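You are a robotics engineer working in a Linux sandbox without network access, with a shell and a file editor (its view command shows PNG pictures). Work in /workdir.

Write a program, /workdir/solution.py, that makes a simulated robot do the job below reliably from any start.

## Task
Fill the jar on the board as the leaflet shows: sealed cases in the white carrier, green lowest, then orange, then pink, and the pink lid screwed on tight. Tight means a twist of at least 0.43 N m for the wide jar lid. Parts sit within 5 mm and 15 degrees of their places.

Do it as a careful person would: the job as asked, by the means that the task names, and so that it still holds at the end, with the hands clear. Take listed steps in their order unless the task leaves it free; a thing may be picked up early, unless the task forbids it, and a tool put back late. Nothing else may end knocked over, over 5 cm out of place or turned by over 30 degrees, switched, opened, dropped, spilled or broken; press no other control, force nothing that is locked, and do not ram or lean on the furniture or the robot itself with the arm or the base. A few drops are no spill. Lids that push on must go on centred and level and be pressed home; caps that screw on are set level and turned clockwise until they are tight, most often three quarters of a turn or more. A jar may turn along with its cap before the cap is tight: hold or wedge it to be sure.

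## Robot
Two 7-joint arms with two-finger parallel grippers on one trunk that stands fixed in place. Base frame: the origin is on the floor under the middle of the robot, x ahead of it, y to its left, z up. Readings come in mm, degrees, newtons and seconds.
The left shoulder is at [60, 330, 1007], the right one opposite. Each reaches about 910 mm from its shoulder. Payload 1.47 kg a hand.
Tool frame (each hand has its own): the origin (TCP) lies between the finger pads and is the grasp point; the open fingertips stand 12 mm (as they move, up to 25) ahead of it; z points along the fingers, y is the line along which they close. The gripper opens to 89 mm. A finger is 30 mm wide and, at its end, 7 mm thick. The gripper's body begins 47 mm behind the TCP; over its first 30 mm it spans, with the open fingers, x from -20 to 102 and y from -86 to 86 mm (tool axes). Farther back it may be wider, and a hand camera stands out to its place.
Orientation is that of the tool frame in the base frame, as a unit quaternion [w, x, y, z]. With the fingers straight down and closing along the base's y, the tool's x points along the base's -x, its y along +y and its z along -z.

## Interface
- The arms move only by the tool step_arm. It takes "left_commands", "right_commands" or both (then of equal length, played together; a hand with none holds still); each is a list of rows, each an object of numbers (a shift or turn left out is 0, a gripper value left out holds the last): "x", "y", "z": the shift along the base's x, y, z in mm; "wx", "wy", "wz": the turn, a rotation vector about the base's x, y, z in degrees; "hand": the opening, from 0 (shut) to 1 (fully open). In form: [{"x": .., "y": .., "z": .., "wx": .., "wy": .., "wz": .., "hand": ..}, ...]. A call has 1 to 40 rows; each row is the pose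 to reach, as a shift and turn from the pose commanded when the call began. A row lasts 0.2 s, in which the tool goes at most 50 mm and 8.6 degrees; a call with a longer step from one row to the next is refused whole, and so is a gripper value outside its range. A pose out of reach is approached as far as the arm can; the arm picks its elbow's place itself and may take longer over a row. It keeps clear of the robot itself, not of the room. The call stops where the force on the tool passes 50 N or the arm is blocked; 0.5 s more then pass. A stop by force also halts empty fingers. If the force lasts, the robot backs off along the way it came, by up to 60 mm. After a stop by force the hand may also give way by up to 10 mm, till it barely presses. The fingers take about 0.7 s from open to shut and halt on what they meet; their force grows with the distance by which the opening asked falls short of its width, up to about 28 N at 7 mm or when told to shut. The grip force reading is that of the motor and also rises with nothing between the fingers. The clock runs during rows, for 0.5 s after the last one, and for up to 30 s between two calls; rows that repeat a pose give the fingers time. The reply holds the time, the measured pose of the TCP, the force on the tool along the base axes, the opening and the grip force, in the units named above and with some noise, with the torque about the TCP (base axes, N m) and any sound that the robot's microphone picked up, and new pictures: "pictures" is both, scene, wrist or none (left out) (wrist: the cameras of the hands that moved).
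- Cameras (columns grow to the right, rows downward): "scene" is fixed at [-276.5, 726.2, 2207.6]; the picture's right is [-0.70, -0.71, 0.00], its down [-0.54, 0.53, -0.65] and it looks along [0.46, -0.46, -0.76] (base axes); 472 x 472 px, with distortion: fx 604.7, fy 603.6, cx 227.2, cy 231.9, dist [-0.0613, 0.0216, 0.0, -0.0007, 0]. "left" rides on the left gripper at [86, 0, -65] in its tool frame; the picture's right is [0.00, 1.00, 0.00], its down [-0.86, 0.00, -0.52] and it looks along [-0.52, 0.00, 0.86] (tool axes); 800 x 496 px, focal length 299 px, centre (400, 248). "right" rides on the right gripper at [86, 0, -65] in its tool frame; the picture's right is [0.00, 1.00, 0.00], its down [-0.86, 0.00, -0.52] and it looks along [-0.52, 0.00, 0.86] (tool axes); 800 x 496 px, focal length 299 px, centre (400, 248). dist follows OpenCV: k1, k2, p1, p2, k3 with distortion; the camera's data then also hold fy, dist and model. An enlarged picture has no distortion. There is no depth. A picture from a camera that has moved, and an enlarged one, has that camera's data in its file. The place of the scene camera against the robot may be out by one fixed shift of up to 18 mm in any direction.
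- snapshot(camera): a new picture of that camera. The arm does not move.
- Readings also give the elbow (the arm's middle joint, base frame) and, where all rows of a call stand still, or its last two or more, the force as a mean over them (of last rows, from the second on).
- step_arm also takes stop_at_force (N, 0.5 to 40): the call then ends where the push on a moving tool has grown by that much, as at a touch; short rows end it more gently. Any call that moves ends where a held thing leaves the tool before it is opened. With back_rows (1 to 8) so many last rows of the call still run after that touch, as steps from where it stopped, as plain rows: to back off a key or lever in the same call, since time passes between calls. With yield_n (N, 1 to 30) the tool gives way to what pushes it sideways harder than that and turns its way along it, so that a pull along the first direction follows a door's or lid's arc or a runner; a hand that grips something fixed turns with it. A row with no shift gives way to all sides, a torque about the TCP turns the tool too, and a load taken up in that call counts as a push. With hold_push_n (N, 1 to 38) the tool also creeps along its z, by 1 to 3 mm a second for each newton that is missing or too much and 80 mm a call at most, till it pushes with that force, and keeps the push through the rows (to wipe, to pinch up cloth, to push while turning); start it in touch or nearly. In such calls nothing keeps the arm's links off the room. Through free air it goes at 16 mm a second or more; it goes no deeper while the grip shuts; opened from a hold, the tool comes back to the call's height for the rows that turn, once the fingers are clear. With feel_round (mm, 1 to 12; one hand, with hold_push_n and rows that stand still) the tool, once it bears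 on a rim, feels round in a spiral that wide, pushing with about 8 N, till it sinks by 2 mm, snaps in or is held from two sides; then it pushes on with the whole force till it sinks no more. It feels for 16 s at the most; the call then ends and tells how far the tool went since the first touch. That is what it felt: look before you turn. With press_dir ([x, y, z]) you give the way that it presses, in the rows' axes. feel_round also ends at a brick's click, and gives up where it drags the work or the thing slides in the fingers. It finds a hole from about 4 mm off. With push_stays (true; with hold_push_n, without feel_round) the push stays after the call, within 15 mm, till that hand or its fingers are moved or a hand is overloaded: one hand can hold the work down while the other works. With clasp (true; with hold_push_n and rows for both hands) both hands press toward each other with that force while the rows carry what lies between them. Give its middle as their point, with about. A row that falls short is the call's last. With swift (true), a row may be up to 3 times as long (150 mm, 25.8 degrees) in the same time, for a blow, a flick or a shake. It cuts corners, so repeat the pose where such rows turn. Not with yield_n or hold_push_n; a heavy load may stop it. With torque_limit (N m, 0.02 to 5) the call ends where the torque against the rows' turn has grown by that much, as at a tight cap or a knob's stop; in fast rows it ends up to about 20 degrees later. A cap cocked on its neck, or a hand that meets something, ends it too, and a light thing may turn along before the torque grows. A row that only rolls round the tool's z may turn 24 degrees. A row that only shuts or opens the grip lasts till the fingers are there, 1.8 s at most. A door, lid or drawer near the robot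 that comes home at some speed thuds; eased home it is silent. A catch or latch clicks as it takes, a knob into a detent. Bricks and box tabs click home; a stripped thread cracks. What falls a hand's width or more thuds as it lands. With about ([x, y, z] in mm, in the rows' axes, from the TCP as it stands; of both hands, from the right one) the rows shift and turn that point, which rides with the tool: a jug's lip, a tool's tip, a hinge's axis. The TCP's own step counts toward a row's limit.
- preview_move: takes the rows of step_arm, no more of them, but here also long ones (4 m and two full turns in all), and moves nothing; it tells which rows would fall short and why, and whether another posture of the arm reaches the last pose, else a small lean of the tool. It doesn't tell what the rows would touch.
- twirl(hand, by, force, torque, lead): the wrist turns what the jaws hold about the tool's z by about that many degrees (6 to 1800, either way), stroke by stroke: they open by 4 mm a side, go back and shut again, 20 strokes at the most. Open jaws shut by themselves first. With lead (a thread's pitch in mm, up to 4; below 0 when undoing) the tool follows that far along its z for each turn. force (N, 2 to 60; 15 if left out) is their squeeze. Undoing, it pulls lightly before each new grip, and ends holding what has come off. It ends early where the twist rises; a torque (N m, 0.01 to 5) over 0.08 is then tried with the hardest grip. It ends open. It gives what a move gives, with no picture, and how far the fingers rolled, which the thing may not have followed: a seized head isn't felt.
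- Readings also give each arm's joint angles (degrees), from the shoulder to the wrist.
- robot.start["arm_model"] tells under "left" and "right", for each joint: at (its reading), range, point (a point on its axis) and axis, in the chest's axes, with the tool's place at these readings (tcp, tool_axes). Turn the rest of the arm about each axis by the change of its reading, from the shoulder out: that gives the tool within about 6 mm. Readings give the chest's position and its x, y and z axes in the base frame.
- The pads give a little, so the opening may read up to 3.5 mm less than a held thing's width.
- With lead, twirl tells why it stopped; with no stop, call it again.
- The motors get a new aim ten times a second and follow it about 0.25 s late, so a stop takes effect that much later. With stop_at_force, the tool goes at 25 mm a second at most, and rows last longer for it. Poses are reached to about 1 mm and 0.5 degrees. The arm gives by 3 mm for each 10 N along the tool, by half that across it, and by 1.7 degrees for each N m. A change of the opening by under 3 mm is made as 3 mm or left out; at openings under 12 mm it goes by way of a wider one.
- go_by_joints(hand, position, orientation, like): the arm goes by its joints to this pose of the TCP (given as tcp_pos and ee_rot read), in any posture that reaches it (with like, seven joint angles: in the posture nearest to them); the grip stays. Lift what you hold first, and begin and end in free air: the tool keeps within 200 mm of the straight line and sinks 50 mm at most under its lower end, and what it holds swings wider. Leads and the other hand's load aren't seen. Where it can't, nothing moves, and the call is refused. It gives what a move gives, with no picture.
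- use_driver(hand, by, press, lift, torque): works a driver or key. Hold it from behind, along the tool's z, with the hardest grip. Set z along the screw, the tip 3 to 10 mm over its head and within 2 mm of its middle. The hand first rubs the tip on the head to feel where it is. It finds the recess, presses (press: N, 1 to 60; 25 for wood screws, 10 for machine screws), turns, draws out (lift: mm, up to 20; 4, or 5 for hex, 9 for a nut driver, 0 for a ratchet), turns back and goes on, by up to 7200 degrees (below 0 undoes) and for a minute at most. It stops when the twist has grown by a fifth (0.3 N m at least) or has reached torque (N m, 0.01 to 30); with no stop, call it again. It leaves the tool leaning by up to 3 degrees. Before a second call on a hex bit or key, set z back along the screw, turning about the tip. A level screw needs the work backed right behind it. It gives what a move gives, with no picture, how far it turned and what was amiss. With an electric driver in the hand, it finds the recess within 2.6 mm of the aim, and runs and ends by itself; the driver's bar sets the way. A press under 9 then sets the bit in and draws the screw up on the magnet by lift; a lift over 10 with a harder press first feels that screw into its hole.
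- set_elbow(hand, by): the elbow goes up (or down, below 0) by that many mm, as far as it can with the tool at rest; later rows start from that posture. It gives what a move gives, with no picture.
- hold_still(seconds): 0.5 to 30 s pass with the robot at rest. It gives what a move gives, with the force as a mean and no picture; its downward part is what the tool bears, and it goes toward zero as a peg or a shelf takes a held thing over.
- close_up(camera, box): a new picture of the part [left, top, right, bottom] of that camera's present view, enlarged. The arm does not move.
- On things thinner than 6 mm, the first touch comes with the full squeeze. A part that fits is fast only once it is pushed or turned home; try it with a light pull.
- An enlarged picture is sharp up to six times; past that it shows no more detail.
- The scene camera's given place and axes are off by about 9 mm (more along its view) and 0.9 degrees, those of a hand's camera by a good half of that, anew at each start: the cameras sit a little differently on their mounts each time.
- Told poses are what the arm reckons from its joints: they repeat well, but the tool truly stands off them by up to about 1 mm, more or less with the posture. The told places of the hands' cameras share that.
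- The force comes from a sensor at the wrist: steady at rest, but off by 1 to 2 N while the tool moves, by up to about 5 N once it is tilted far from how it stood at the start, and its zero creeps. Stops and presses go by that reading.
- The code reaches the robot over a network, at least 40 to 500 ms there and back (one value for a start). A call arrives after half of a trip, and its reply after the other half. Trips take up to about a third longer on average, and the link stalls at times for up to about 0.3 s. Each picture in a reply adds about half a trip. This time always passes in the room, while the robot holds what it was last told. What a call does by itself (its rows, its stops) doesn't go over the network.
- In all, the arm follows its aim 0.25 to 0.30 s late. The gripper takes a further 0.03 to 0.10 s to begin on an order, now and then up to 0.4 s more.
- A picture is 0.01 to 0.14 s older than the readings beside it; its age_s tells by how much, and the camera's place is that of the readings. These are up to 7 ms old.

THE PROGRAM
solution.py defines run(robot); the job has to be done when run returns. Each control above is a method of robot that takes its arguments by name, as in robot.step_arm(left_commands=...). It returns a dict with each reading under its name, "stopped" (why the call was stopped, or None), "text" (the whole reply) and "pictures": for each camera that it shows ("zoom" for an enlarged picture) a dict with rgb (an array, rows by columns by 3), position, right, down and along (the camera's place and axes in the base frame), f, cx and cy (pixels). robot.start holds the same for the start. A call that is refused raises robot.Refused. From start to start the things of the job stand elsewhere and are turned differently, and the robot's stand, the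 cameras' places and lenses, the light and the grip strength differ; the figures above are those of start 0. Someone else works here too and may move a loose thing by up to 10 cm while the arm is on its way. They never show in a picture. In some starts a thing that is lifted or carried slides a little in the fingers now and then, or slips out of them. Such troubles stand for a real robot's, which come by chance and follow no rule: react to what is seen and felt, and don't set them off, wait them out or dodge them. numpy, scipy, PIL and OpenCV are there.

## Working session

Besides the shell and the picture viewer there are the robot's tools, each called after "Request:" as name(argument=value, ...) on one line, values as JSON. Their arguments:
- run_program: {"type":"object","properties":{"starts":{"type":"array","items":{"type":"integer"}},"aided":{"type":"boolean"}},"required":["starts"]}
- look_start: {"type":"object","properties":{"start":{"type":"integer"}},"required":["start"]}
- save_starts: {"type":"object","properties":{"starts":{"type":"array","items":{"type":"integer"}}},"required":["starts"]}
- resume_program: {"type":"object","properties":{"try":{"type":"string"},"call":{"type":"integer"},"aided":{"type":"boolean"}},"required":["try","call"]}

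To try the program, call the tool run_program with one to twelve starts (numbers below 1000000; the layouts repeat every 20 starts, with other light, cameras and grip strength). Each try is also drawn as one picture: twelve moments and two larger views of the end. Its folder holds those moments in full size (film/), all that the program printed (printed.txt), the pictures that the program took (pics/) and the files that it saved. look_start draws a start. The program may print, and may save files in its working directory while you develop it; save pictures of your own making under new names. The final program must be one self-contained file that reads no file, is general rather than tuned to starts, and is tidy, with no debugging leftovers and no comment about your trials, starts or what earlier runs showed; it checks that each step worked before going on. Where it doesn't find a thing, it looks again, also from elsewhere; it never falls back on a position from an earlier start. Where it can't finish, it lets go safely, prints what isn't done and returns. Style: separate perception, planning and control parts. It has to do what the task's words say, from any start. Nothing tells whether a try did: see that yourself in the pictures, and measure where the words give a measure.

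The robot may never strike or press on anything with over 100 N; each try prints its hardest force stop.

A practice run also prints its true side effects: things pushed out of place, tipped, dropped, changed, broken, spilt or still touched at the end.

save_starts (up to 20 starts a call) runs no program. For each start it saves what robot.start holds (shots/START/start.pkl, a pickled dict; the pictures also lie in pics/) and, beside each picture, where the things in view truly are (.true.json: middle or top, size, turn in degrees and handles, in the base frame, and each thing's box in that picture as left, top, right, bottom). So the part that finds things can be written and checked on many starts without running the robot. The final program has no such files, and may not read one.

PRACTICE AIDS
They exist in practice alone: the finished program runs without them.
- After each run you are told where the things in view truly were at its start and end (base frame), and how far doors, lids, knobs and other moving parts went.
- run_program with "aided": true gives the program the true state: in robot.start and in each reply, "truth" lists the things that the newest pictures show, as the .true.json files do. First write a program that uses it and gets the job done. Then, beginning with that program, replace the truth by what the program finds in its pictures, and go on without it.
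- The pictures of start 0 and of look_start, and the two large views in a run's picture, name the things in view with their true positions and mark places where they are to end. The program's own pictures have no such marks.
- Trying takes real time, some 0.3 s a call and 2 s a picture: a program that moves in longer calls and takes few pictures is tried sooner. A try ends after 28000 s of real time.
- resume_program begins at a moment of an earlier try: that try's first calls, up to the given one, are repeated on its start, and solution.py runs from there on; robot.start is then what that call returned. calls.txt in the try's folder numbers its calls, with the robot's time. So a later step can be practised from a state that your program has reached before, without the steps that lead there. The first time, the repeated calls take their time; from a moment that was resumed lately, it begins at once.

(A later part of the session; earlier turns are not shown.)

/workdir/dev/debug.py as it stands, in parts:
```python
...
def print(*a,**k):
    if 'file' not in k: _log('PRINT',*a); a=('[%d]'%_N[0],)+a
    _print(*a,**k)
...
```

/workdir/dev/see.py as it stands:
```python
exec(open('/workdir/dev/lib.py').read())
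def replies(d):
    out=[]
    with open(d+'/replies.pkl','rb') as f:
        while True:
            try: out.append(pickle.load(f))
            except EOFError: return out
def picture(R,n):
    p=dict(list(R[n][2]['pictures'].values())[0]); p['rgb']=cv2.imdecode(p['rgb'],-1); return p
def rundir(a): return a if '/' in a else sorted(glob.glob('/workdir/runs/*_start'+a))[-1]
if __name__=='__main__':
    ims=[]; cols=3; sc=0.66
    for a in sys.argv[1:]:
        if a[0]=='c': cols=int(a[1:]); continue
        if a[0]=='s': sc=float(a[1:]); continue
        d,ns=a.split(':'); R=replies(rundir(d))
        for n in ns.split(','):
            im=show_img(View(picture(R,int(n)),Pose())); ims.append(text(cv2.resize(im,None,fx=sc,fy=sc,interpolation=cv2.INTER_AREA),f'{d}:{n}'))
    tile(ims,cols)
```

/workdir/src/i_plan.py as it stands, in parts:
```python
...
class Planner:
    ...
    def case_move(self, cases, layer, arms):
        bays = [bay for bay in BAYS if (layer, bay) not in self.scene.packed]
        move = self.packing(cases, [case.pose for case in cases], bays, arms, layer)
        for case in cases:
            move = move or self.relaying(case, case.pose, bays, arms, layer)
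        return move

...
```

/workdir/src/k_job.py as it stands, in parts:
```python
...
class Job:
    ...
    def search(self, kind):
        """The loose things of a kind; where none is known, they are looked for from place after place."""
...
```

```bash
cd /workdir; for s in 620 621 622; do echo "=== $s"; grep -E "STRAY|carve|find_stray|plan unp|PRINT|=====" runs/027_start$s/log.txt | awk '/INJECTED/{p=1} p' | head -22 | cut -c1-210; done
```

```text
=== 620
[195 326.5] PRINT Trouble: INJECTED drop 7 pink case [ 31.2 -27.6   0. ].
[195 326.5] ===== recover
[206 343.3]    carve pink 4 free 36448 odd 12776
[206 343.3]    find_stray sup 0.64 [-35.3   9.1  20.6] yaw 26.0 tilt 90.2
[206 343.3]    STRAY pink [672.9  -1.3 785.9] axis [-0.91, -0.43, -0.0] truth [([673.0, 0.0, 786.0], 116.0, 90)]
[206 343.3] ===== lift_carrier
[221 377.7] ===== take_off_stray
[231 394.1]    carve pink 4 free 40952 odd 16472
[231 394.1]    find_stray sup 0.59 [-33.7   8.9  20.4] yaw 23.3 tilt 90.3
[231 394.1]    STRAY pink [472.5  18.5 782. ] axis [-0.91, -0.41, -0.01] truth [([473.0, 19.0, 782.0], -64.0, 90)]
[231 394.1]    plan unpacking 4.8s None
[231 394.1] PRINT Trouble: no way was found to take the stray pink case.
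[231 394.1] ===== recover
[233 408.2] ===== take_off_stray
[243 423.3]    carve pink 4 free 40848 odd 16848
[243 423.3]    find_stray sup 0.63 [-33.6   9.   20.5] yaw 24.5 tilt 90.3
[243 423.3]    STRAY pink [472.6  18.4 782.3] axis [-0.91, -0.42, -0.01] truth [([473.0, 19.0, 782.0], -64.0, 90)]
[243 423.3]    plan unpacking 1.9s None
[243 423.3] PRINT Trouble: no way was found to take the stray pink case.
[243 423.3] ===== recover
[245 437.0] ===== take_off_stray
[255 452.0]    carve pink 4 free 40528 odd 16456
=== 621
[127 218.0] PRINT Trouble: INJECTED drop 4 orange case [22.3 10.7  0. ].
[127 218.0] ===== recover
[138 235.1]    carve orange 4 free 32040 odd 6664
[138 235.1]    find_stray sup 0.50 [-36.    8.4  22.1] yaw 24.4 tilt 91.6
[138 235.1]    STRAY orange [624.7 -48.8 787.1] axis [0.88, 0.47, -0.03] truth [([625.0, -49.0, 786.0], 118.0, 90)]
[138 235.1] ===== lift_carrier
[153 269.1] ===== take_off_stray
[163 289.6]    carve orange 4 free 43248 odd 19784
[163 289.6]    find_stray sup 0.52 [-34.3   8.5  18.6] yaw 25.0 tilt 86.7
[163 289.6]    STRAY orange [422.1 -33.  780.7] axis [0.89, 0.44, 0.06] truth [([421.0, -32.0, 782.0], -61.0, 90)]
[163 289.6]    plan unpacking 1.4s ('right', 'orange', '[422.1 -33.  780.7] yaw 24.9 tilt 86.7', 'grip', 'w 18 slant 4 tip [-3.8  1.  -0. ]', 'bay', None, 'goal', '[487.3  39.1 777.4] yaw 0.0 tilt 90.0')
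[180 325.2] ===== take_off_stray
[191 341.6] ===== set_right
[193 348.6]    plan unpacking 3.5s None
[204 369.4] ===== place_carrier
[213 383.9] PRINT Trouble: the carrier has shifted in the fingers.
[213 383.9] ===== recover
[221 394.8] ===== place_carrier
[237 431.4] ===== pack_case
[255 459.8] ===== pack_case
[255 459.8] PRINT Trouble: no way was found to take the orange case.
[255 459.8] ===== recover
=== 622
[ 93 162.6] PRINT Trouble: INJECTED drop 3 orange case [31.6 14.5  0. ].
[ 93 162.6] ===== recover
[104 188.8]    carve orange 4 free 2224 odd 2216
[104 188.8]    find_stray sup 0.00 [0. 0. 0.] yaw 0.0 tilt 0.0
[104 188.8] ===== pack_case
[121 215.8] ===== pack_case
[138 246.7] ===== pack_case
[153 265.5] PRINT Trouble: the orange case is not seen in its bay.
[153 265.5] ===== recover
[164 288.5]    carve orange 4 free 60432 odd 5288
[164 288.5]    find_stray sup 0.24 [-19.9  16.1  43.8] yaw 80.9 tilt 62.4
[164 288.5]    STRAY orange [456.1 -53.7 810. ] axis [0.28, -0.84, 0.46] truth []
[164 288.5] ===== lift_carrier
[179 318.1] ===== take_off_stray
[189 333.9]    carve orange 4 free 79928 odd 30912
[189 333.9]    find_stray sup 0.63 [-37.3   6.8  20. ] yaw 13.8 tilt 89.6
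[189 333.9]    STRAY orange [266.9 -31.4 782.4] axis [-0.97, -0.25, 0.01] truth [([267.0, -32.0, 782.0], 109.0, 90)]
[189 333.9]    plan unpacking 2.3s ('left', 'orange', '[266.9 -31.4 782.4] yaw 13.4 tilt 89.5', 'grip', 'w 35 slant 40 tip [-4.9  0.  11.5]', 'bay', None, 'goal', '[ 334.5 -118.6  778.5] yaw 90.0 tilt 90.0')
[206 376.5] ===== take_off_stray
[217 396.7] ===== place_carrier
[233 426.3] ===== pack_case
[237 434.2] PRINT Trouble: no way was found to take the orange case.
```

```bash
cd /workdir; for s in 625:131 626:127 627:133 631:160 631:199 622:153 623:163 621:319; do d=${s%:*}; n=${s#*:}; echo "=== $s"; grep -E "BAYS" runs/027_start$d/log.txt | awk -v n=$n '{c=substr($0,2,4)+0} c>=n-20 && c<=n+4' | cut -c1-210; done; python3 dev/see.py 625:131 626:127 627:133 631:160,199 622:153 c3 s0.66
```

```text
=== 625:131
[114 193.1]    BAYS 4 o0: 0° -1.5 5.8 z0.2 t0 s0.83 l-0.02 | g1: -4° -1.4 -0.2 z0.1 t1 s0.74 l0.63 | g2: 2° 0.7 1.2 z0.5 t1 s0.76 l0.46
[131 218.0]    BAYS 4 o0: 0° -2.3 6.0 z-0.1 t1 s0.83 l0.75 | o1: -3° 0.2 1.7 z0.0 t0 s0.79 l-0.14 | g2: 2° 0.7 0.6 z0.2 t1 s0.73 l0.65
[134 224.5]    BAYS 5 o0: 0° -1.6 6.0 z0.1 t2 s0.74 l0.81 | o1: -3° -0.1 1.3 z0.0 t1 s0.74 l0.75 | g2: 2° 0.7 1.0 z0.4 t0 s0.72 l0.60
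=== 626:127
[127 241.3]    BAYS 2 g0: -0° -0.8 3.0 z0.1 t1 s0.73 l0.69 | g1: -2° 0.6 -1.2 z0.5 t1 s0.74 l0.67 | g2: 2° -0.1 -1.0 z0.2 t0 s0.72 l-0.09
[130 246.7]    BAYS 3 g0: -0° -0.4 3.1 z-0.1 t1 s0.68 l0.64 | g1: -1° 0.4 -1.4 z0.2 t1 s0.65 l0.67 | g2: 3° 0.3 -0.7 z0.3 t1 s0.69 l0.67
=== 627:133
[115 217.3]    BAYS 5 o0: 1° 0.2 0.4 z-0.3 t1 s0.83 l0.75 | o1: -1° 1.0 0.1 z-0.1 t0 s0.81 l0.08 | g2: -1° 0.3 0.0 z0.2 t0 s0.75 l0.66
[133 250.4]    BAYS 5 o0: -0° 0.0 0.0 z-0.3 t1 s0.85 l0.75 | o1: -0° 0.5 0.4 z-0.1 t1 s0.84 l0.73 | o2: 2° -1.4 -0.7 z0.1 t0 s0.79 l-0.24
[136 258.1]    BAYS 6 o0: 1° 0.5 0.3 z0.0 t1 s0.88 l0.74 | o1: -1° 1.2 -0.0 z0.0 t2 s0.84 l0.71 | o2: 1° -2.3 -0.8 z0.2 t1 s0.81 l0.69
=== 631:160
[143 280.1]    BAYS 4 o0: -1° -1.1 4.6 z0.2 t0 s0.82 l0.02 | g1: 1° 0.1 0.2 z0.2 t0 s0.73 l0.65 | g2: -0° -0.1 0.3 z0.2 t1 s0.73 l0.34
[160 305.6]    BAYS 4 o0: -1° -1.9 4.9 z0.1 t1 s0.80 l0.75 | o1: -8° 0.1 -1.6 z0.0 t0 s0.84 l-0.17 | g2: -1° 0.0 -0.2 z0.2 t1 s0.74 l0.65
[163 311.0]    BAYS 5 o0: -1° -1.3 5.1 z0.4 t1 s0.77 l0.74 | o1: -8° 0.0 -1.8 z0.2 t1 s0.83 l0.66 | g2: -0° -0.2 0.0 z-0.0 t1 s0.79 l0.21
=== 631:199
[199 375.9]    BAYS 5 o0: -2° -1.6 4.7 z-0.4 t0 s0.92 l0.75 | o1: -9° -0.3 -1.4 z-0.1 t1 s0.85 l0.75 | o2: 2° 2.9 -0.4 z0.3 t0 s0.83 l-0.21
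[202 383.7]    BAYS 6 o0: -2° -1.2 5.1 z0.4 t0 s0.76 l0.73 | o1: -9° 0.0 -1.8 z0.2 t1 s0.83 l0.66 | o2: 4° 2.1 -0.7 z0.2 t1 s0.77 l0.74
=== 622:153
[153 265.5]    BAYS 4 o0: 2° -0.7 2.8 z-0.5 t1 s0.81 l0.75 | o1: -4° -1.1 0.5 z-0.0 t0 s0.80 l-0.17 | g2: 0° 0.3 1.1 z0.1 t1 s0.67 l0.65
[156 270.7]    BAYS 5 o0: 1° -0.4 3.2 z0.3 t0 s0.86 l0.75 | o1: -4° -1.3 0.5 z-0.0 t2 s0.75 l0.75 | g2: 0° -0.2 1.2 z0.1 t1 s0.79 l-0.03
=== 623:163
[146 272.0]    BAYS 4 o0: -3° -0.4 -0.8 z0.1 t0 s0.71 l0.45 | g1: -10° -2.3 -2.4 z-0.2 t0 s0.22 l-0.30 | g2: 1° -1.4 0.2 z0.1 t0 s0.66 l0.36
[163 302.0]    BAYS 4 o0: -1° -1.0 -0.6 z-0.2 t1 s0.72 l0.75 | o1: -1° -2.7 -4.3 z0.0 t1 s0.26 l-0.32 | g2: 1° -1.4 -0.5 z0.0 t0 s0.65 l0.65
[166 308.1]    BAYS 4 o0: -3° -0.5 -1.0 z-0.1 t1 s0.77 l0.66 | o1: 0° -0.8 6.6 z0.1 t1 s0.18 l0.20 | g2: 1° -1.5 0.0 z0.1 t0 s0.69 l0.63
=== 621:319
[319 572.4]    BAYS 5 o0: 1° -2.1 1.6 z-0.5 t1 s0.73 l0.72 | o1: 3° -0.3 -1.5 z-0.1 t0 s0.80 l-0.26 | o2: 3° -0.3 -1.1 z-0.2 t1 s0.88 l0.74
[322 577.5]    BAYS 6 o0: -1° -1.8 2.2 z0.1 t2 s0.82 l0.71 | o1: 3° -0.2 -2.0 z0.3 t1 s0.76 l0.67 | o2: 4° -0.7 -1.0 z0.3 t1 s0.83 l0.65
```

View /tmp/a.png

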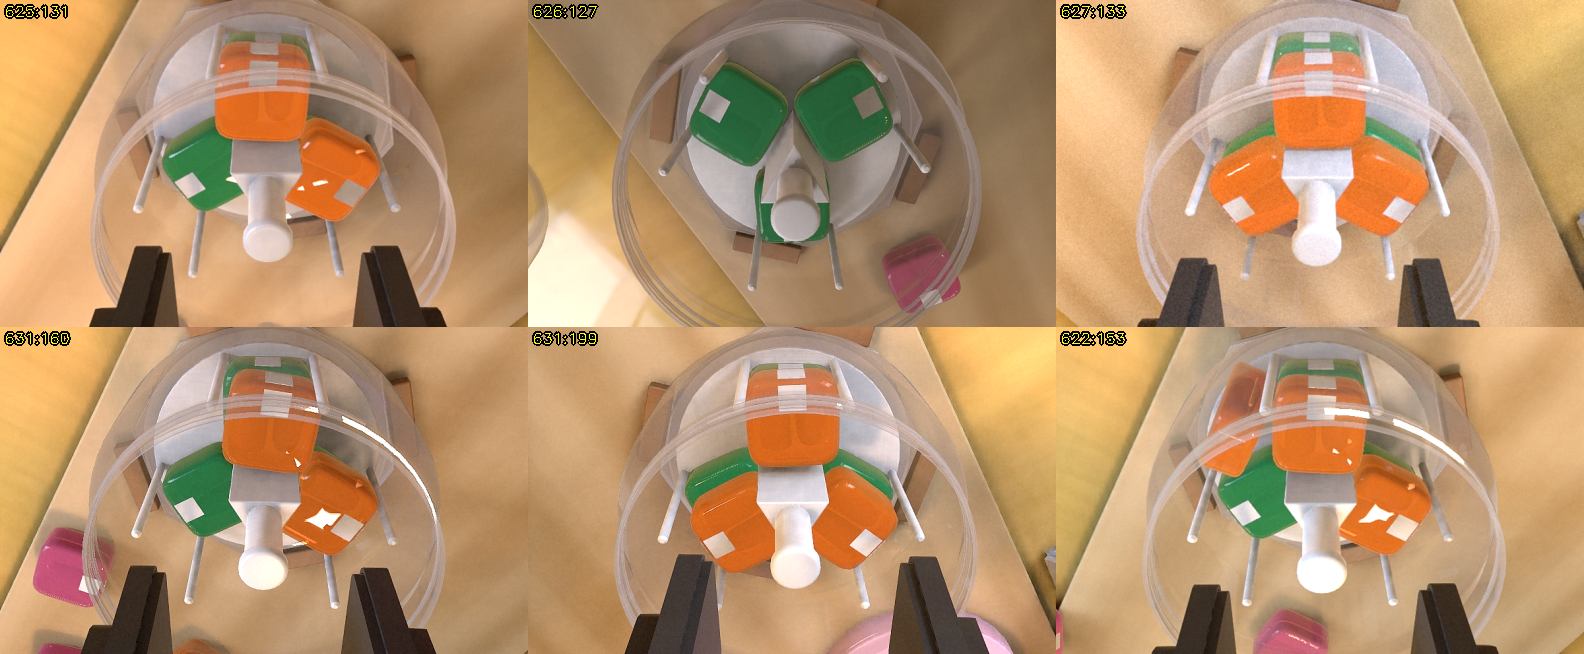

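```bash
cd /workdir; cat > /tmp/t2.py <<'E'
import re,glob,numpy as np
rows=[]
for f in sorted(glob.glob('runs/027*/log.txt')+glob.glob('runs/025*/log.txt')):
    cur=None
    for l in open(f):
        m=re.search(r"plan case_move.*\('(\w+)', '(\w+)'.*'grip', (\d+), 'bay', (\d)",l)
        if m: cur=[m[1],m[2],int(m[3]),int(m[4])]; st={}
        if cur and 'find_held' in l: st['held']=l.split('find_held')[1].strip()
        if cur and 'touch' in l: st['touch']=l
        if 'PRINT' in l or '=====' in l and cur and 'held' in st: cur=None
        if cur and 'BAYS' in l and 'held' in st:
            m=re.search(cur[1][0]+str(cur[3])+r": (-?\d+)° (-?[\d.]+) (-?[\d.]+)",l)
            if m: rows.append((f[5:17],l[1:5],*cur,*map(float,m.groups()),st['held'],st['touch'][st['touch'].index('err'):][:75]))
            cur=None
for c in('green','orange','pink'):
    A=np.array([r[6:9] for r in rows if r[3]==c]); print(c,len(A),'mean',A.mean(0).round(1),'sd',A.std(0).round(1),'n>4',(np.hypot(A[:,1],A[:,2])>4).sum(),'n>5',(np.hypot(A[:,1],A[:,2])>5).sum(),'yaw>12',(abs(A[:,0])>12).sum())
for r in rows:
    if np.hypot(r[7],r[8])>3.2 or abs(r[6])>9: print(*r)
E
python3 /tmp/t2.py
```

```text
green 32 mean [0.3 0.2 0.2] sd [3.4 0.9 1.2] n>4 1 n>5 0 yaw>12 1
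orange 22 mean [-0.8  0.1  0.8] sd [3.3 1.4 2.2] n>4 3 n>5 2 yaw>12 0
pink 14 mean [ 0.  -0.1  0. ] sd [0.  0.6 0.5] n>4 0 n>5 0 yaw>12 0
027_start620  46  right green 0 0 13.0 0.3 4.6 sup 0.81 [ 3.3  0.  23.7] yaw -141.7 tilt 179.7 err [-0.2 -0.2 -0.1  0.1 -0.   0.1] open 34.8 F [0.0, 0.1, 0.0] T [-0.01, -
027_start622 681  right orange 0 1 -1.0 -0.7 3.2 sup 0.81 [ 4.4 -0.1 22.6] yaw -123.3 tilt 179.1 err [-0.   0.4 -0.1  0.2 -0.1 -0. ] open 34.8 F [0.2, 0.0, -1.4] T [0.01, 0
027_start623 163  left orange 0 1 -1.0 -2.7 -4.3 sup 0.87 [ 3.3  0.  23.4] yaw 129.5 tilt 179.7 err [-0.1  0.1 -0.1  0.  -0.  -0.1] open 34.7 F [-0.4, 0.2, 0.3] T [-0.04, 
027_start624  46  right green 0 0 -1.0 3.3 0.1 sup 0.78 [ 4.1 -0.  23.4] yaw -103.9 tilt 179.7 err [ 0.2  0.1  0.2 -0.1  0.  -0.3] open 34.7 F [0.1, 0.0, -0.1] T [0.01, 0
027_start625 114  left orange 0 0 0.0 -1.5 5.8 sup 0.94 [ 3.1 -0.  23.7] yaw 179.9 tilt 179.6 err [ 0.5 -0.2 -0.6  0.1  0.2  0. ] open 34.7 F [0.3, 0.4, -0.2] T [-0.05, 
027_start631 143  right orange 0 0 -1.0 -1.1 4.6 sup 0.91 [ 3.4  0.  23.6] yaw 156.0 tilt 179.6 err [ 0.2 -0.  -0.5  0.1 -0.  -0.1] open 35.0 F [-0.4, 0.2, 0.7] T [-0.04, 
```

```bash
cd /workdir; ls -la exp | head -40; ls runs | tr '\n' ' '; grep -h -c . runs/024*/log.txt | head -3; grep -E "BAYS|SEAT|bays" runs/024_start510/log.txt | head -4 | cut -c1-200
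```

```text
total 60
drwxr-xr-x 2 agent agent 4096 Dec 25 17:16 .
drwxr-xr-x 9 agent agent 4096 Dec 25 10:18 ..
-rw-r--r-- 1 agent agent 2190 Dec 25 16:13 drop.py
-rw-r--r-- 1 agent agent 1528 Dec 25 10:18 drop1.py
-rw-r--r-- 1 agent agent 3417 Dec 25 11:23 drop2.py
-rw-r--r-- 1 agent agent 3513 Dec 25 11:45 drop3.py
-rw-r--r-- 1 agent agent 4034 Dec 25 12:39 drop4.py
-rw-r--r-- 1 agent agent 3352 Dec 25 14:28 odrop.py
-rw-r--r-- 1 agent agent 3792 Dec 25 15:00 odrop2.py
-rw-r--r-- 1 agent agent  305 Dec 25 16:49 res.py
-rw-r--r-- 1 agent agent  983 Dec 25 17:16 stress.py
-rw-r--r-- 1 agent agent  747 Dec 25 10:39 tw1.py
-rw-r--r-- 1 agent agent 1055 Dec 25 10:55 tw2.py
-rw-r--r-- 1 agent agent 1291 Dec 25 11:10 tw3.py
-rw-r--r-- 1 agent agent  877 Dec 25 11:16 tw4.py
002_start1 003_start1 004_start1 005_start1 006_start1 007_start1 009_start11 009_start14 009_start25 009_start28 009_start3 009_start35 010_start43 010_start45 010_start48 010_start51 011_start43 011_start45 011_start48 011_start51 012_start43 012_start44 012_start47 012_start48 013_start43 014_start48 015_start100 015_start101 015_start102 015_start103 015_start104 015_start105 015_start106 015_start107 016_start107 017_start102 017_start104 017_start105 017_start106 017_start108 017_start109 018_start105 018_start106 018_start125 018_start126 018_start145 018_start146 019_start165 019_start166 019_start185 019_start186 019_start205 019_start206 019_start225 019_start226 019_start245 019_start246 020_start300 020_start301 020_start302 020_start303 020_start304 020_start305 020_start306 020_start307 020_start308 020_start309 021_start321 021_start322 021_start324 021_start325 021_start326 021_start329 021_start341 021_start344 022_start361 022_start364 022_start365 022_start366 022_start381 022_start386 023_start384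 023_start385 023_start404 023_start405 023_start425 024_start503 024_start509 024_start510 024_start511 024_start512 024_start513 024_start514 024_start515 024_start516 024_start517 024_start518 024_start519 025_start600 025_start601 025_start602 025_start604 025_start606 025_start607 025_start608 025_start612 025_start614 025_start616 025_start617 025_start618 026_start602 027_start620 027_start621 027_start622 027_start623 027_start624 027_start625 027_start626 027_start627 027_start628 027_start629 027_start630 027_start631 588
485
495
[ 59 119.1]    BAYS 0 cover 0.00 0.00 0.00 | 
[ 76 153.6]    BAYS 0 cover 0.51 0.00 0.00 | 0: -1.6° -0.3 0.4 z0.2 t0.3 s0.61
[ 93 176.5]    BAYS 0 cover 0.82 0.54 0.00 | 0: -1.7° -1.0 1.0 z0.4 t0.3 s0.68 | 1: 0.0° 0.1 0.2 z0.1 t1.2 s0.61
[110 198.8]    BAYS 0 cover 0.88 0.89 1.00 | 0: -1.6° -0.8 0.9 z0.4 t0.4 s0.74 | 1: 0.8° 0.1 -0.3 z0.3 t0.4 s0.68 | 2: 1.4° 0.2 -0.4 z0.3 t0.3 s0.68
```

```bash
cd /workdir; awk '{c=substr($0,2,4)+0} c>=106 && c<=114' runs/027_start625/log.txt | grep -v -E "drift|spot" | cut -c1-200;  awk '{c=substr($0,2,4)+0} c>=136 && c<=143' runs/027_start631/log.txt | grep -v -E "drift|spot" | cut -c1-200; python3 dev/see.py 625:109,114 631:138,143 620:41,46 c2 s0.8
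```

```text
[106 177.6] l step  [286.6 212.1 793.5] err [-0.4  0.  -0.1  0.2  0.1 -0.2] open 34.7 F [0.2, 0.4, -0.1] T [-0.06, 0.04, 0.0] j7 154  
[107 179.4] l step  [286.4 212.7 925.5] err [-0.7  0.5  0.1  0.   0.1 -0.2] open 34.7 F [0.4, 0.8, -0.1] T [-0.12, 0.07, -0.01] j7 155  
[108 185.9] l go_b  [415.5  60.9 925.7] err [0.2 0.1 0.3 0.1 0.  0.2] open 34.7 F [0.2, 0.5, -0.2] T [-0.08, 0.05, -0.01] j7 -138  
[109 185.9]    find_held sup 0.94 [ 3.1 -0.  23.7] yaw 179.9 tilt 179.6
[109 185.9]    fit ['carrier'] sup 0.56 [439.6  61.9 765.3] yaw -176.0 tilt 0.0 moved [ 0.9 -0.6 -0.2  0.  -0.  -0.1]
[110 187.5] l step  [414.7  59.7 896.6] err [-0.7 -0.5  0.4  0.1 -0.  -0.1] open 34.7 F [-0.5, 0.5, 0.1] T [-0.1, -0.02, -0.01] j7 -139  
[111 190.5] l step touch [415.9  60.  835.8] err [ 0.5 -0.2 -0.6  0.1  0.2  0. ] open 34.7 F [0.3, 0.4, -0.2] T [-0.05, 0.06, 0.0] j7 -139  
[112 191.5] l step  [415.5  60.2 837.1] err [ 0.1 -0.   0.7  0.1  0.2  0. ] open 39.4 F [0.2, 0.5, 0.0] T [-0.07, 0.05, -0.01] j7 -139  
[113 193.1] l step  [415.8  60.8 925.5] err [ 0.5 -0.   0.1 -0.1  0.1 -0.3] open 39.4 F [0.1, 0.1, 0.1] T [-0.01, 0.01, -0.01] j7 -139  
[114 193.1]    fit ['carrier'] sup 0.55 [439.3  61.9 765.1] yaw -176.0 tilt 0.0 moved [-0.3  0.  -0.2  0.  -0.  -0. ]
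[114 193.1]    BAYS 4 o0: 0° -1.5 5.8 z0.2 t0 s0.83 l-0.02 | g1: -4° -1.4 -0.2 z0.1 t1 s0.74 l0.63 | g2: 2° 0.7 1.2 z0.5 t1 s0.76 l0.46
[114 193.1] ===== pack_case
[114 193.1]    plan case_move 0.1s ('left', 'orange', '[ 282.9 -200.7  769.3] yaw -32.3 tilt 0.0', 'grip', 0, 'bay', 1, 'goal', '[454.6  39.1 795.4] yaw -56.0 tilt 0.0')
[136 268.2] r step  [587.7  79.4 926.1] err [ 0.2 -0.3  0.  -0.   0.1  0.2] open 35.0 F [-0.6, -0.1, 0.6] T [0.01, -0.08, -0.01] j7 32  
[137 272.8] r go_b  [663.4 -40.5 926.5] err [ 0.3 -0.5  0.4  0.1 -0.   0.1] open 35.0 F [-0.5, 0.2, 0.4] T [-0.05, -0.07, 0.0] j7 -154  
[138 272.8]    find_held sup 0.91 [ 3.4  0.  23.6] yaw 156.0 tilt 179.6
[138 272.8]    fit ['carrier'] sup 0.57 [687.4 -39.5 765.5] yaw -180.0 tilt 0.0 moved [ 0.8  0.5 -0.1  0.  -0.   0. ]
[139 274.3] r step  [663.8 -39.5 896.9] err [ 0.4 -0.   0.2  0.1 -0.1 -0.1] open 35.0 F [-0.7, -0.1, 0.4] T [0.01, -0.09, 0.0] j7 -154  
[140 277.4] r step touch [663.6 -39.5 836.6] err [ 0.2 -0.  -0.5  0.1 -0.  -0.1] open 35.0 F [-0.4, 0.2, 0.7] T [-0.04, -0.06, 0.0] j7 -154  
[141 278.4] r step  [663.6 -39.5 836.6] err [ 0.2 -0.  -0.5  0.1 -0.  -0.1] open 38.8 F [-0.7, 0.1, 0.5] T [-0.02, -0.09, 0.0] j7 -154  
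[142 280.1] r step  [663.2 -40.1 925.8] err [ 0.1 -0.1 -0.3  0.   0.1  0.1] open 38.8 F [-0.6, -0.1, 0.3] T [0.01, -0.08, 0.01] j7 -154  
[143 280.1]    fit ['carrier'] sup 0.62 [687.5 -39.6 765.5] yaw -180.0 tilt 0.0 moved [ 0.1 -0.1 -0.   0.  -0.   0. ]
[143 280.1]    BAYS 4 o0: -1° -1.1 4.6 z0.2 t0 s0.82 l0.02 | g1: 1° 0.1 0.2 z0.2 t0 s0.73 l0.65 | g2: -0° -0.1 0.3 z0.2 t1 s0.73 l0.34
[143 280.1] ===== pack_case
[143 280.1]    plan case_move 0.1s ('right', 'orange', '[ 493.4 -158.9  770.2] yaw 106.3 tilt 0.0', 'grip', 0, 'bay', 1, 'goal', '[701.2 -63.4 795.8] yaw -60.0 tilt 0.0')
```

View /tmp/a.png

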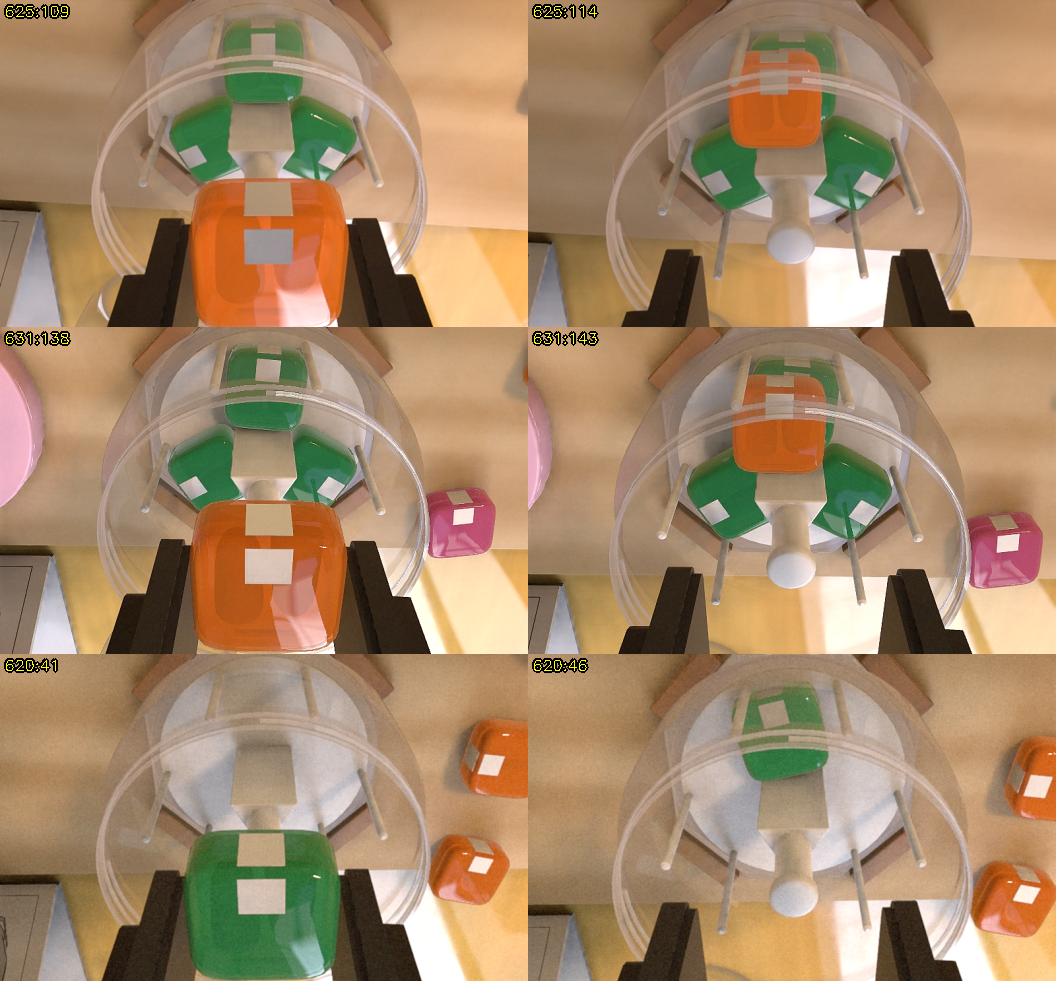

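```bash
cd /workdir; cat exp/odrop2.py; cat runs/023_start385/printed.txt | cut -c1-160 | head -30
```

```text
# depth, gap of the tips over the seat's top, opening, pitch, roll, inset
VARIANTS=[(10,8.2,39.2,0,0,4),(10,13,50,0,0,4),(6,8.2,39.2,0,0,4),(6,13,50,0,0,4),(4.5,8.2,39.2,0,0,4),(4.5,11,46,0,0,4),(6,10.4,44,0,0,4),(10,13,65,0,0,4)]
DURATION=3000
def RESUME(robot):
    job=Job(_Proxy(robot,robot.start)); job.survey(); sc=job.scene; P=job.planner; Z=sc.board.p[2]
    t0=_time.time()
    car=job.search('carrier')[0]; job.hover_for(next(P.holds(car,job.arm_order()))); job.gauge_carrier(job.arm.look_at(car.middle,66),car); car.pose=car.pose.at_height(Z)
    up=lambda t,h=Z+150: t.at_height(h)
    st={}
    def planner(layer):
        def plan(cases):
            for a in ([st['arm']] if st else job.arm_order()):
                for c in cases:
                    for g in ([BAY_GRIPS[0]] if layer==0 else [BAY_GRIPS[0],BAY_GRIPS[2]]):
                        for b in ([st['bay']] if st else BAYS):
                            seat=car.pose*case_seat(layer,b)
                            j=job.chains[a].solve(seat*g); h=P.hover(a,CASE,g,seat,0)
                            if j is None or abs(j[6])>160 or not P.reaches(a,seat*g,h): continue
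                            if not P.clear([seat*g],hand_wires(46),3,but=car): continue
                            if P.can_take(a,c,g,c.pose): return Move(a,c,g,seat,b)
        return plan
    for layer in (0,1):
        for attempt in range(4):
            try: m=job.take(LAYERS[layer],planner(layer)); break
            except Trouble as t: print('trouble',t); job.get_clear()
        st.update(arm=m.arm,bay=m.bay); arm=job.arm; hover=job.bring(m.goal)
        view=arm.look_at(car.middle,66); job.gauge_grip(view); job.gauge_carrier(view.behind(arm.held.solids),car); car.pose=car.pose.at_height(Z)
        tool=(car.pose*case_seat(layer,m.bay)*arm.grip); tool=tool.at_height(max(tool.p[2]+0.7,Z+54))
        arm.glide(tool.shifted(60*UP),tool); arm.release(39.2); arm.glide(hover)
    bay=st['bay']; side=0 if m.grip is BAY_GRIPS[0] else 180; arm.set_opening(50); rng=np.random.default_rng(int(Z*100)); v=None; fails=0
    def seen(view,layer):
        job.gauge_carrier(view,car); car.pose=car.pose.at_height(Z)
        _depth[0]+=1; f=find_seated(view.behind(car.solids).within(car.pose),LAYERS[layer],case_seat(layer,bay)); _depth[0]-=1
        return f,case_seat(layer,bay).inverse()*f.pose
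    while True:
        sc.packed={(1,bay):Fit(case_seat(1,bay),1)}
        f,d=seen(arm.look_at(car.pose.apply(30*UP),62),1)
        if v is not None: _log('DROP %.1f %.1f %.1f  %.1f %.1f %.1f %.2f  %.1f %.1f %.1f %.2f'%(*v,e.yaw,*e.p[:2],fg.support,d.yaw,*d.p[:2],f.support))
        if f.support<0.45 or _time.time()-t0>DURATION: return
        seat=car.pose*case_seat(1,bay); g=grip_at(CASE,[-4,0,CASE_HEIGHT/2-8.5],side); x=min(d.p[0],2.5)
        tool=seat*Pose.level([x,d.p[1]*0.7,0],d.yaw*0.7)*g; g2=Pose(g.p+[x-d.p[0],0,0],g.R)
        arm.glide(tool.shifted(25*UP),tool)
        try:
            arm.seize(Thing('orange',seat),g2); arm.glide(tool.shifted(30*UP),up(seat*g))
            view=arm.look_at(car.pose.apply(50*UP),70); job.gauge_grip(view)
            sc.packed={(0,bay):Fit(case_seat(0,bay),1)}; fg,e=seen(view.behind(arm.held.solids),0)
            v=rng.uniform(-13,13),rng.uniform(-1.2,0.8),rng.uniform(-1.3,1.3)
            goal=car.pose*case_seat(1,bay)*Pose.level([v[1],v[2],16.7],v[0])*arm.grip
            arm.glide(goal.shifted(30*UP),goal.shifted(5*UP),goal,goal)
        except Trouble as t:
            print(t); fails+=1; v=None
            if fails>3 or arm.held: return
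            arm.set_opening(50); arm.glide(up(tool)); continue
        arm.release(40)
        rows=arm.rows([up(seat*g)],28.0); rows[arm.name+'_commands'][-1]['hand']=50/FULL_OPENING
        arm.command('step_arm',up(seat*g),**rows)
[53] the left arm was stopped short of its goal
calls 53 robot s 98.5 real s 214
```

```bash
cd /workdir; cat exp/drop4.py | head -60; cat runs/021_start321/printed.txt | cut -c1-160 | head -12
```

```text
# depth, opening, pitch (inner edge lower), dx, loosen
VARIANTS=[(10,39.2,6,0,0),(10,39.2,-6,0,0),(10,39.2,0,1.3,0),(13,38.2,0,0.7,0),(10,39.2,12,0,0)]
DURATION=2400
def RESUME(robot):
    job=Job(_Proxy(robot,robot.start)); job.find_board(); job.survey(); sc=job.scene; P=job.planner
    car=sc.lying('carrier')[0]; Z=sc.board.p[2]
    out=lambda side: grip_at(CASE,[-10,0,CASE_HEIGHT/2-9],side,-10 if side==0 else 10)
    choice={}
    def plan(cases):
        for a in job.arm_order():
          for c in cases:
            for g,side in ((BAY_GRIPS[0],0),(BAY_GRIPS[2],180)):
                if not P.can_take(a,c,g,c.pose): continue
                for b in range(3):
                    seat=car.pose*case_seat(0,b); j=job.chains[a].solve(seat*out(side)); j2=job.chains[a].solve((seat*g).shifted(90*UP))
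                    if j is None or j2 is None or abs(j[6])>150: continue
                    saved=sc.loose; sc.loose=[t for t in saved if t is not c]
                    ok=P.clear([seat*out(side)],hand_wires(48),3,but=car); sc.loose=saved
                    if not ok: continue
                    for sp in sorted(itertools.islice(P.free_spots(c),200),key=lambda p:np.linalg.norm(p-seat.p))[:25]:
                        r=Pose(sp+9.1*UP,seat.R)
                        if P.can_take(a,c,g,r,5) and P.can_take(a,c,out(side),r,5) and P.clear((r*g).shifted(75*UP).way_to((seat*g).shifted(75*UP),6),hand_wires(40),5,but=car):
                            choice.update(bay=b,side=side); return Move(a,c,g,r)
    t0=_time.time(); k=0
    up=lambda t,h=Z+125: t.at_height(h)
    for attempt in range(4):
      try:
        sc.packed={}
        m=job.persist(job.take,'green',plan); job.lay_down(m.goal); arm=job.arm; home=m.goal; side=choice['side']; bay=choice['bay']
        sc.loose=[t for t in sc.loose if t.kind!='carrier' and t is not m.thing]
        seat=car.pose*case_seat(0,bay)
        arm.glide(up(home*m.grip,Z+150),up(seat*m.grip,Z+150)); job.gauge_carrier(arm.look_at(car.middle,70),car); car.pose=car.pose.at_height(Z)
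        arm.glide(up(home*m.grip,Z+150),up(home*m.grip,Z+65))
        th=Thing('green',home)
        while _time.time()-t0<DURATION:
            f=MODELS['green'].fit([arm.look_at(home.p,34)],home,(3,3,0.3,0,0,5),(4,2.5,1.8,1.2,0.8))
            if f.support<0.5: raise Trouble('lost at home')
            at=f.pose
            v=k%len(VARIANTS); k+=1; depth,op,pitch,dx,loosen=VARIANTS[v]
            seat=car.pose*case_seat(0,bay)
            g0=grip_at(CASE,[0,0,0],side); g=Pose([-4,0,CASE_HEIGHT/2-depth],turn([0,pitch,0]))*g0
            goal=seat*Pose([dx,0,0],turn([0,-pitch,0]))*g
            arm.glide((at*g).backed(16),at*g); arm.seize(th,g)
            arm.glide(up(at*g),up(goal),goal.at_height(Z+72+8),goal.at_height(Z+72))
            if loosen: arm.command('step_arm',arm.aim,**{arm.name+'_commands':[{'hand':33.4/FULL_OPENING}]})
            arm.release(op)
            rows=arm.rows([up(goal,Z+150)],28.0); rows[arm.name+'_commands'][-1]['hand']=48/FULL_OPENING
            arm.command('step_arm',up(goal,Z+150),**rows)
            view=arm.look_at(car.pose.apply(30*UP),62)
            sc.packed={(0,bay):case_seat(0,bay)}
            job.gauge_carrier(view,car); car.pose=car.pose.at_height(Z)
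            f=sc.seated(view,car,0,bay); d=case_seat(0,bay).inverse()*f.pose; sc.packed[0,bay]=f.pose
            _log('DROP',v,'%.1f %.1f %.1f %.1f %.2f'%(d.yaw,d.p[0],d.p[1],d.tilt,f.support))
            if f.support<0.45: return
            seat=car.pose*case_seat(0,bay)
            o=out(side); o2=Pose(o.p-[d.p[0],0,0],o.R); tool=seat*Pose([0,d.p[1]/3,0])*o
            arm.glide(tool.shifted(70*UP),tool.shifted(12*UP),tool); arm.seize(th,o2)
            arm.glide(up(tool),up(home*o2),(home*o2).shifted(10*UP),(home*o2).shifted(0.7*UP)); arm.release(45)
            arm.glide(up(home*m.grip,Z+65))
        return
[19] trouble no way was found to take the green case
calls 161 robot s 242.7 real s 499
```

```bash
cd /workdir; ls; find . -iname "*leaf*" | head; ls runs/002_start1 runs/002_start1/pics runs/003_start1/pics | head -50
```

```text
build.sh
dev
exp
pics
runs
shots
solution.py
src
start0
./runs/002_start1/leaf2.png
./runs/002_start1/leaf.png
./runs/002_start1/leaf1.png
./runs/002_start1/leaf3.png
./runs/003_start1/leaf2.png
./runs/003_start1/leaf7.png
./runs/003_start1/leaf6.pkl
./runs/003_start1/leaf.png
./runs/003_start1/leaf1.png
./runs/003_start1/leaf2.pkl
runs/002_start1:
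calls.txt
film
film.png
jar.png
leaf.png
leaf1.png
leaf2.png
leaf3.png
pics
printed.txt
solution.py

runs/002_start1/pics:
000_left.json
000_left.png
000_right.json
000_right.png
000_scene.json
000_scene.png
001_zoom.json
001_zoom.png
002_zoom.json
002_zoom.png
003_zoom.json
003_zoom.png
004_zoom.json
004_zoom.png
005_zoom.json
005_zoom.png
006_right.json
006_right.png

runs/003_start1/pics:
000_left.json
000_left.png
000_right.json
000_right.png
000_scene.json
000_scene.png
005_right.json
005_right.png
006_zoom.json
006_zoom.png
007_zoom.json
007_zoom.png
008_zoom.json
008_zoom.png
009_zoom.json
009_zoom.png
```

```bash
cd /workdir; ls runs/003_start1/*.png; python3 -c "
from PIL import Image
import glob
for f in sorted(glob.glob('runs/00[23]_start1/leaf*.png')): print(f,Image.open(f).size)"
```

```text
runs/003_start1/car0.png
runs/003_start1/car1.png
runs/003_start1/car2.png
runs/003_start1/car3.png
runs/003_start1/car4.png
runs/003_start1/carz0.png
runs/003_start1/carz1.png
runs/003_start1/carz2.png
runs/003_start1/carz3.png
runs/003_start1/carz4.png
runs/003_start1/film.png
runs/003_start1/leaf.png
runs/003_start1/leaf0.png
runs/003_start1/leaf1.png
runs/003_start1/leaf2.png
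runs/003_start1/leaf3.png
runs/003_start1/leaf4.png
runs/003_start1/leaf5.png
runs/003_start1/leaf6.png
runs/003_start1/leaf7.png
runs/002_start1/leaf.png (472, 472)
runs/002_start1/leaf1.png (472, 472)
runs/002_start1/leaf2.png (472, 472)
runs/002_start1/leaf3.png (472, 472)
runs/003_start1/leaf.png (800, 496)
runs/003_start1/leaf0.png (800, 496)
runs/003_start1/leaf1.png (800, 496)
runs/003_start1/leaf2.png (800, 496)
runs/003_start1/leaf3.png (800, 496)
runs/003_start1/leaf4.png (800, 496)
runs/003_start1/leaf5.png (800, 496)
runs/003_start1/leaf6.png (800, 496)
runs/003_start1/leaf7.png (800, 496)
```

View /workdir/runs/003_start1/leaf.png

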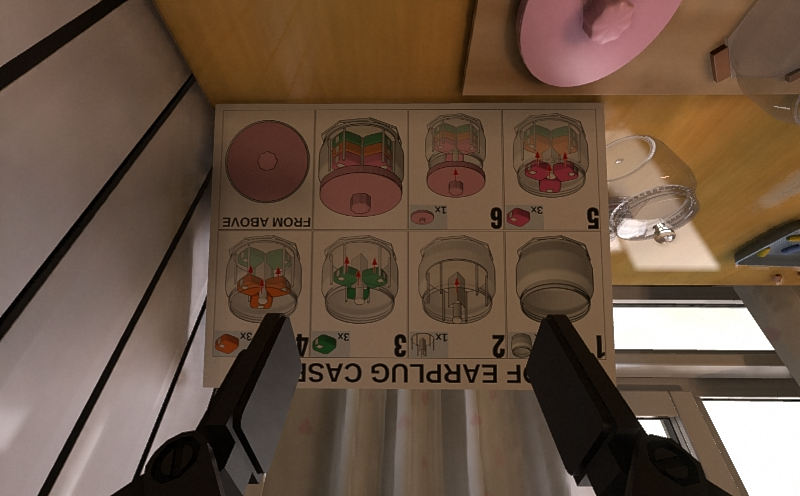

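```bash
cd /workdir; for s in 624:110:135 630:95:120 622:204:240; do IFS=: read d a b <<< $s; echo "=== $s"; awk -v a=$a -v b=$b '{c=substr($0,2,4)+0} c>=a && c<=b' runs/027_start$d/log.txt | grep -E "spot|PRINT|=====|plan|STRAY" | grep -v -E "spot (lid|carrier|pink)" | cut -c1-170 | head -14; done; grep -E "spot green|PRINT|=====|plan|STRAY" runs/027_start629/log.txt | awk '/INJECTED/{p=1} p' | head -32 | cut -c1-170
```

```text
=== 624:110:135
[112 232.4]    spot green sup 0.48 [322.5  82.1 757.9] yaw -137.5 tilt 89.5 rested [326.3  90.  779.6] seal 0.00
[112 232.4] ===== take_off_stray
[123 253.9] ===== place_carrier
[123 253.9]    plan knob_move 0.2s ('left', 'carrier', '[355.9  10.  762.3] yaw -0.6 tilt 0.3', 'grip', 'w 16 slant 0 tip [ 0.  0. 72.]', 'bay', None, 'goal', '[487.8   9
[125 256.3]    spot green sup 0.07 [324.8  90.3 704.9] yaw 60.8 tilt 0.1 rested [325.5  90.4 769.3] seal -0.20
[125 256.3]    plan knob_move 0.2s ('left', 'carrier', '[356.3   9.3 760.2] yaw -0.3 tilt 0.0', 'grip', 'w 16 slant 0 tip [ 0.  0. 72.]', 'bay', None, 'goal', '[487.8   9
=== 630:95:120
[105 206.6] ===== place_carrier
[105 206.6]    plan knob_move 0.2s ('right', 'carrier', '[354.5   9.6 761.9] yaw 89.5 tilt 0.2', 'grip', 'w 16 slant 0 tip [ 0.  0. 72.]', 'bay', None, 'goal', '[487.1   
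[107 214.9]    spot green sup 0.10 [363.3 145.  713.9] yaw 170.1 tilt 0.2 rested [349.6 114.5 769.2] seal -0.22
[107 214.9]    spot orange sup 0.65 [299.6 163.6 767. ] yaw 28.8 tilt 0.8 rested [299.4 162.  769.2] seal 0.48
[107 214.9]    plan knob_move 0.3s ('right', 'carrier', '[355.8   9.8 760.1] yaw 84.8 tilt 0.0', 'grip', 'w 16 slant 0 tip [ 0.  0. 72.]', 'bay', None, 'goal', '[487.1   
=== 622:204:240
[206 376.5]    spot orange sup 0.67 [ 334.9 -123.   769.4] yaw 6.4 tilt 88.3 rested [ 334.8 -119.2  780. ] seal 0.06
[206 376.5] ===== take_off_stray
[217 396.7] ===== place_carrier
[217 396.7]    plan knob_move 0.2s ('left', 'carrier', '[304.6 -39.5 762.5] yaw -0.3 tilt 0.2', 'grip', 'w 16 slant 0 tip [ 0.  0. 72.]', 'bay', None, 'goal', '[436.2 -38
[219 398.8]    spot orange sup 0.59 [ 339.3 -129.9  763.6] yaw -71.6 tilt 27.7 rested [ 336.3 -120.8  778.1] seal -0.19
[219 398.8]    plan knob_move 0.2s ('left', 'carrier', '[305.2 -40.  761.2] yaw -0.0 tilt 0.0', 'grip', 'w 16 slant 0 tip [ 0.  0. 72.]', 'bay', None, 'goal', '[436.2 -38
[233 426.3] ===== pack_case
[233 426.3]    plan case_move 0.1s ('left', 'orange', '[ 336.3 -120.8  778.1] yaw -71.6 tilt 27.7', 'grip', 1, 'bay', 1, 'goal', '[450.1 -64.2 795.8] yaw -59.9 tilt 0.0')
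[236 434.2]    spot orange sup 0.68 [ 333.4 -116.   770.2] yaw 89.1 tilt 90.1 rested [ 334.4 -119.2  778.5] seal 0.00
[237 434.2]    spot orange sup 0.78 [ 334.3 -118.3  776.1] yaw 89.9 tilt 89.1 rested [ 334.7 -119.3  778.6] seal 0.00
[237 434.2]    plan case_move 0.6s None
[237 434.2] PRINT Trouble: no way was found to take the orange case.
[237 434.2] ===== recover
[ 76 139.1] PRINT Trouble: INJECTED drop 2 green case [-40.4  -8.5   0. ].
[ 76 139.1] ===== recover
[ 87 164.0]    STRAY green [435.7 -70.4 797.2] axis [0.54, -0.59, 0.6] truth []
[ 87 164.0] ===== lift_carrier
[ 87 164.0]    plan lifting 0.1s ('right', 'carrier', '[439.4 -38.3 766.1] yaw 179.9 tilt 0.0', 'grip', 'w 16 slant 0 tip [ 0.  0. 72.]', 'bay', None, 'goal', '[305.5 -39
[102 196.0] ===== take_off_stray
[112 211.4]    STRAY green [301.2  -7.6 787. ] axis [-0.65, -0.75, 0.09] truth [([301.0, -4.0, 782.0], 139.0, 90)]
[112 211.4]    plan unpacking 1.9s ('right', 'green', '[301.2  -7.6 787. ] yaw 49.4 tilt 85.0', 'grip', 'w 18 slant 5 tip [-3.7  3.  -0. ]', 'bay', None, 'goal', '[ 276.3
[128 240.8]    spot green sup 0.50 [ 276.2 -104.7  758.5] yaw -162.3 tilt 93.4 rested [ 276.1 -114.5  780.7] seal 0.45
[128 240.8] ===== take_off_stray
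[139 261.5] ===== place_carrier
[139 261.5]    plan knob_move 0.2s ('right', 'carrier', '[303.1 -41.7 761.8] yaw 29.5 tilt 0.1', 'grip', 'w 16 slant 0 tip [ 0.  0. 72.]', 'bay', None, 'goal', '[438.  -3
[141 269.2]    spot green sup 0.23 [ 295.8 -127.   702. ] yaw -178.1 tilt 0.4 rested [ 281.1 -118.3  770. ] seal 0.10
[141 269.2]    plan knob_move 0.3s ('right', 'carrier', '[304.  -41.7 760.9] yaw 29.9 tilt 0.0', 'grip', 'w 16 slant 0 tip [ 0.  0. 72.]', 'bay', None, 'goal', '[438.  -3
[155 297.6] ===== pack_case
[155 297.6]    plan case_move 0.7s None
[155 297.6] PRINT Trouble: no way was found to take the green case.
[155 297.6] ===== recover
[164 319.7]    STRAY green [447.4 -21.3 782.5] axis [-0.42, -0.86, 0.29] truth [([452.0, -18.0, 778.0], 156.0, 0)]
[164 319.7] ===== lift_carrier
[164 319.7]    plan lifting 0.2s ('right', 'carrier', '[438.7 -39.9 765.9] yaw -179.9 tilt 0.0', 'grip', 'w 16 slant 0 tip [ 0.  0. 72.]', 'bay', None, 'goal', '[305.7 -3
[179 356.6] ===== take_off_stray
[189 374.0] ===== place_carrier
[189 374.0]    plan knob_move 0.5s ('right', 'carrier', '[306.7 -37.4 762. ] yaw -0.1 tilt 0.3', 'grip', 'w 16 slant 0 tip [ 0.  0. 72.]', 'bay', None, 'goal', '[438.2 -3
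[191 383.0]    spot green sup 0.22 [ 294.5 -128.6  700.9] yaw -180.0 tilt 1.2 rested [ 280.8 -118.9  769.9] seal 0.12
[191 383.0]    plan knob_move 0.1s ('right', 'carrier', '[307.2 -37.8 760.8] yaw 0.3 tilt 0.0', 'grip', 'w 16 slant 0 tip [ 0.  0. 72.]', 'bay', None, 'goal', '[438.2 -39
[205 416.6] ===== pack_case
[208 425.0]    spot green sup 0.11 [ 267.3 -159.   717.9] yaw -89.9 tilt 0.1 rested [ 274.  -122.8  770. ] seal -0.06
[212 434.6]    spot green sup 0.10 [263.  -98.1 676.8] yaw -168.7 tilt 0.3 rested [ 274.2 -114.1  770. ] seal -0.02
[219 450.6]    spot green sup 0.52 [ 266.2 -122.1  764.1] yaw -159.1 tilt 37.1 rested [ 275.  -118.4  779.9] seal 0.15
[219 450.6]    plan case_move 0.4s ('left', 'green', '[ 275.  -118.4  779.9] yaw -159.1 tilt 37.1', 'grip', 1, 'bay', 0, 'goal', '[411.5 -39.  777.1] yaw 180.0 tilt 0.0')
[225 461.6]    spot green sup 0.11 [ 267.4 -159.1  717.9] yaw -90.0 tilt 0.0 rested [ 274.2 -122.9  770. ] seal -0.07
```

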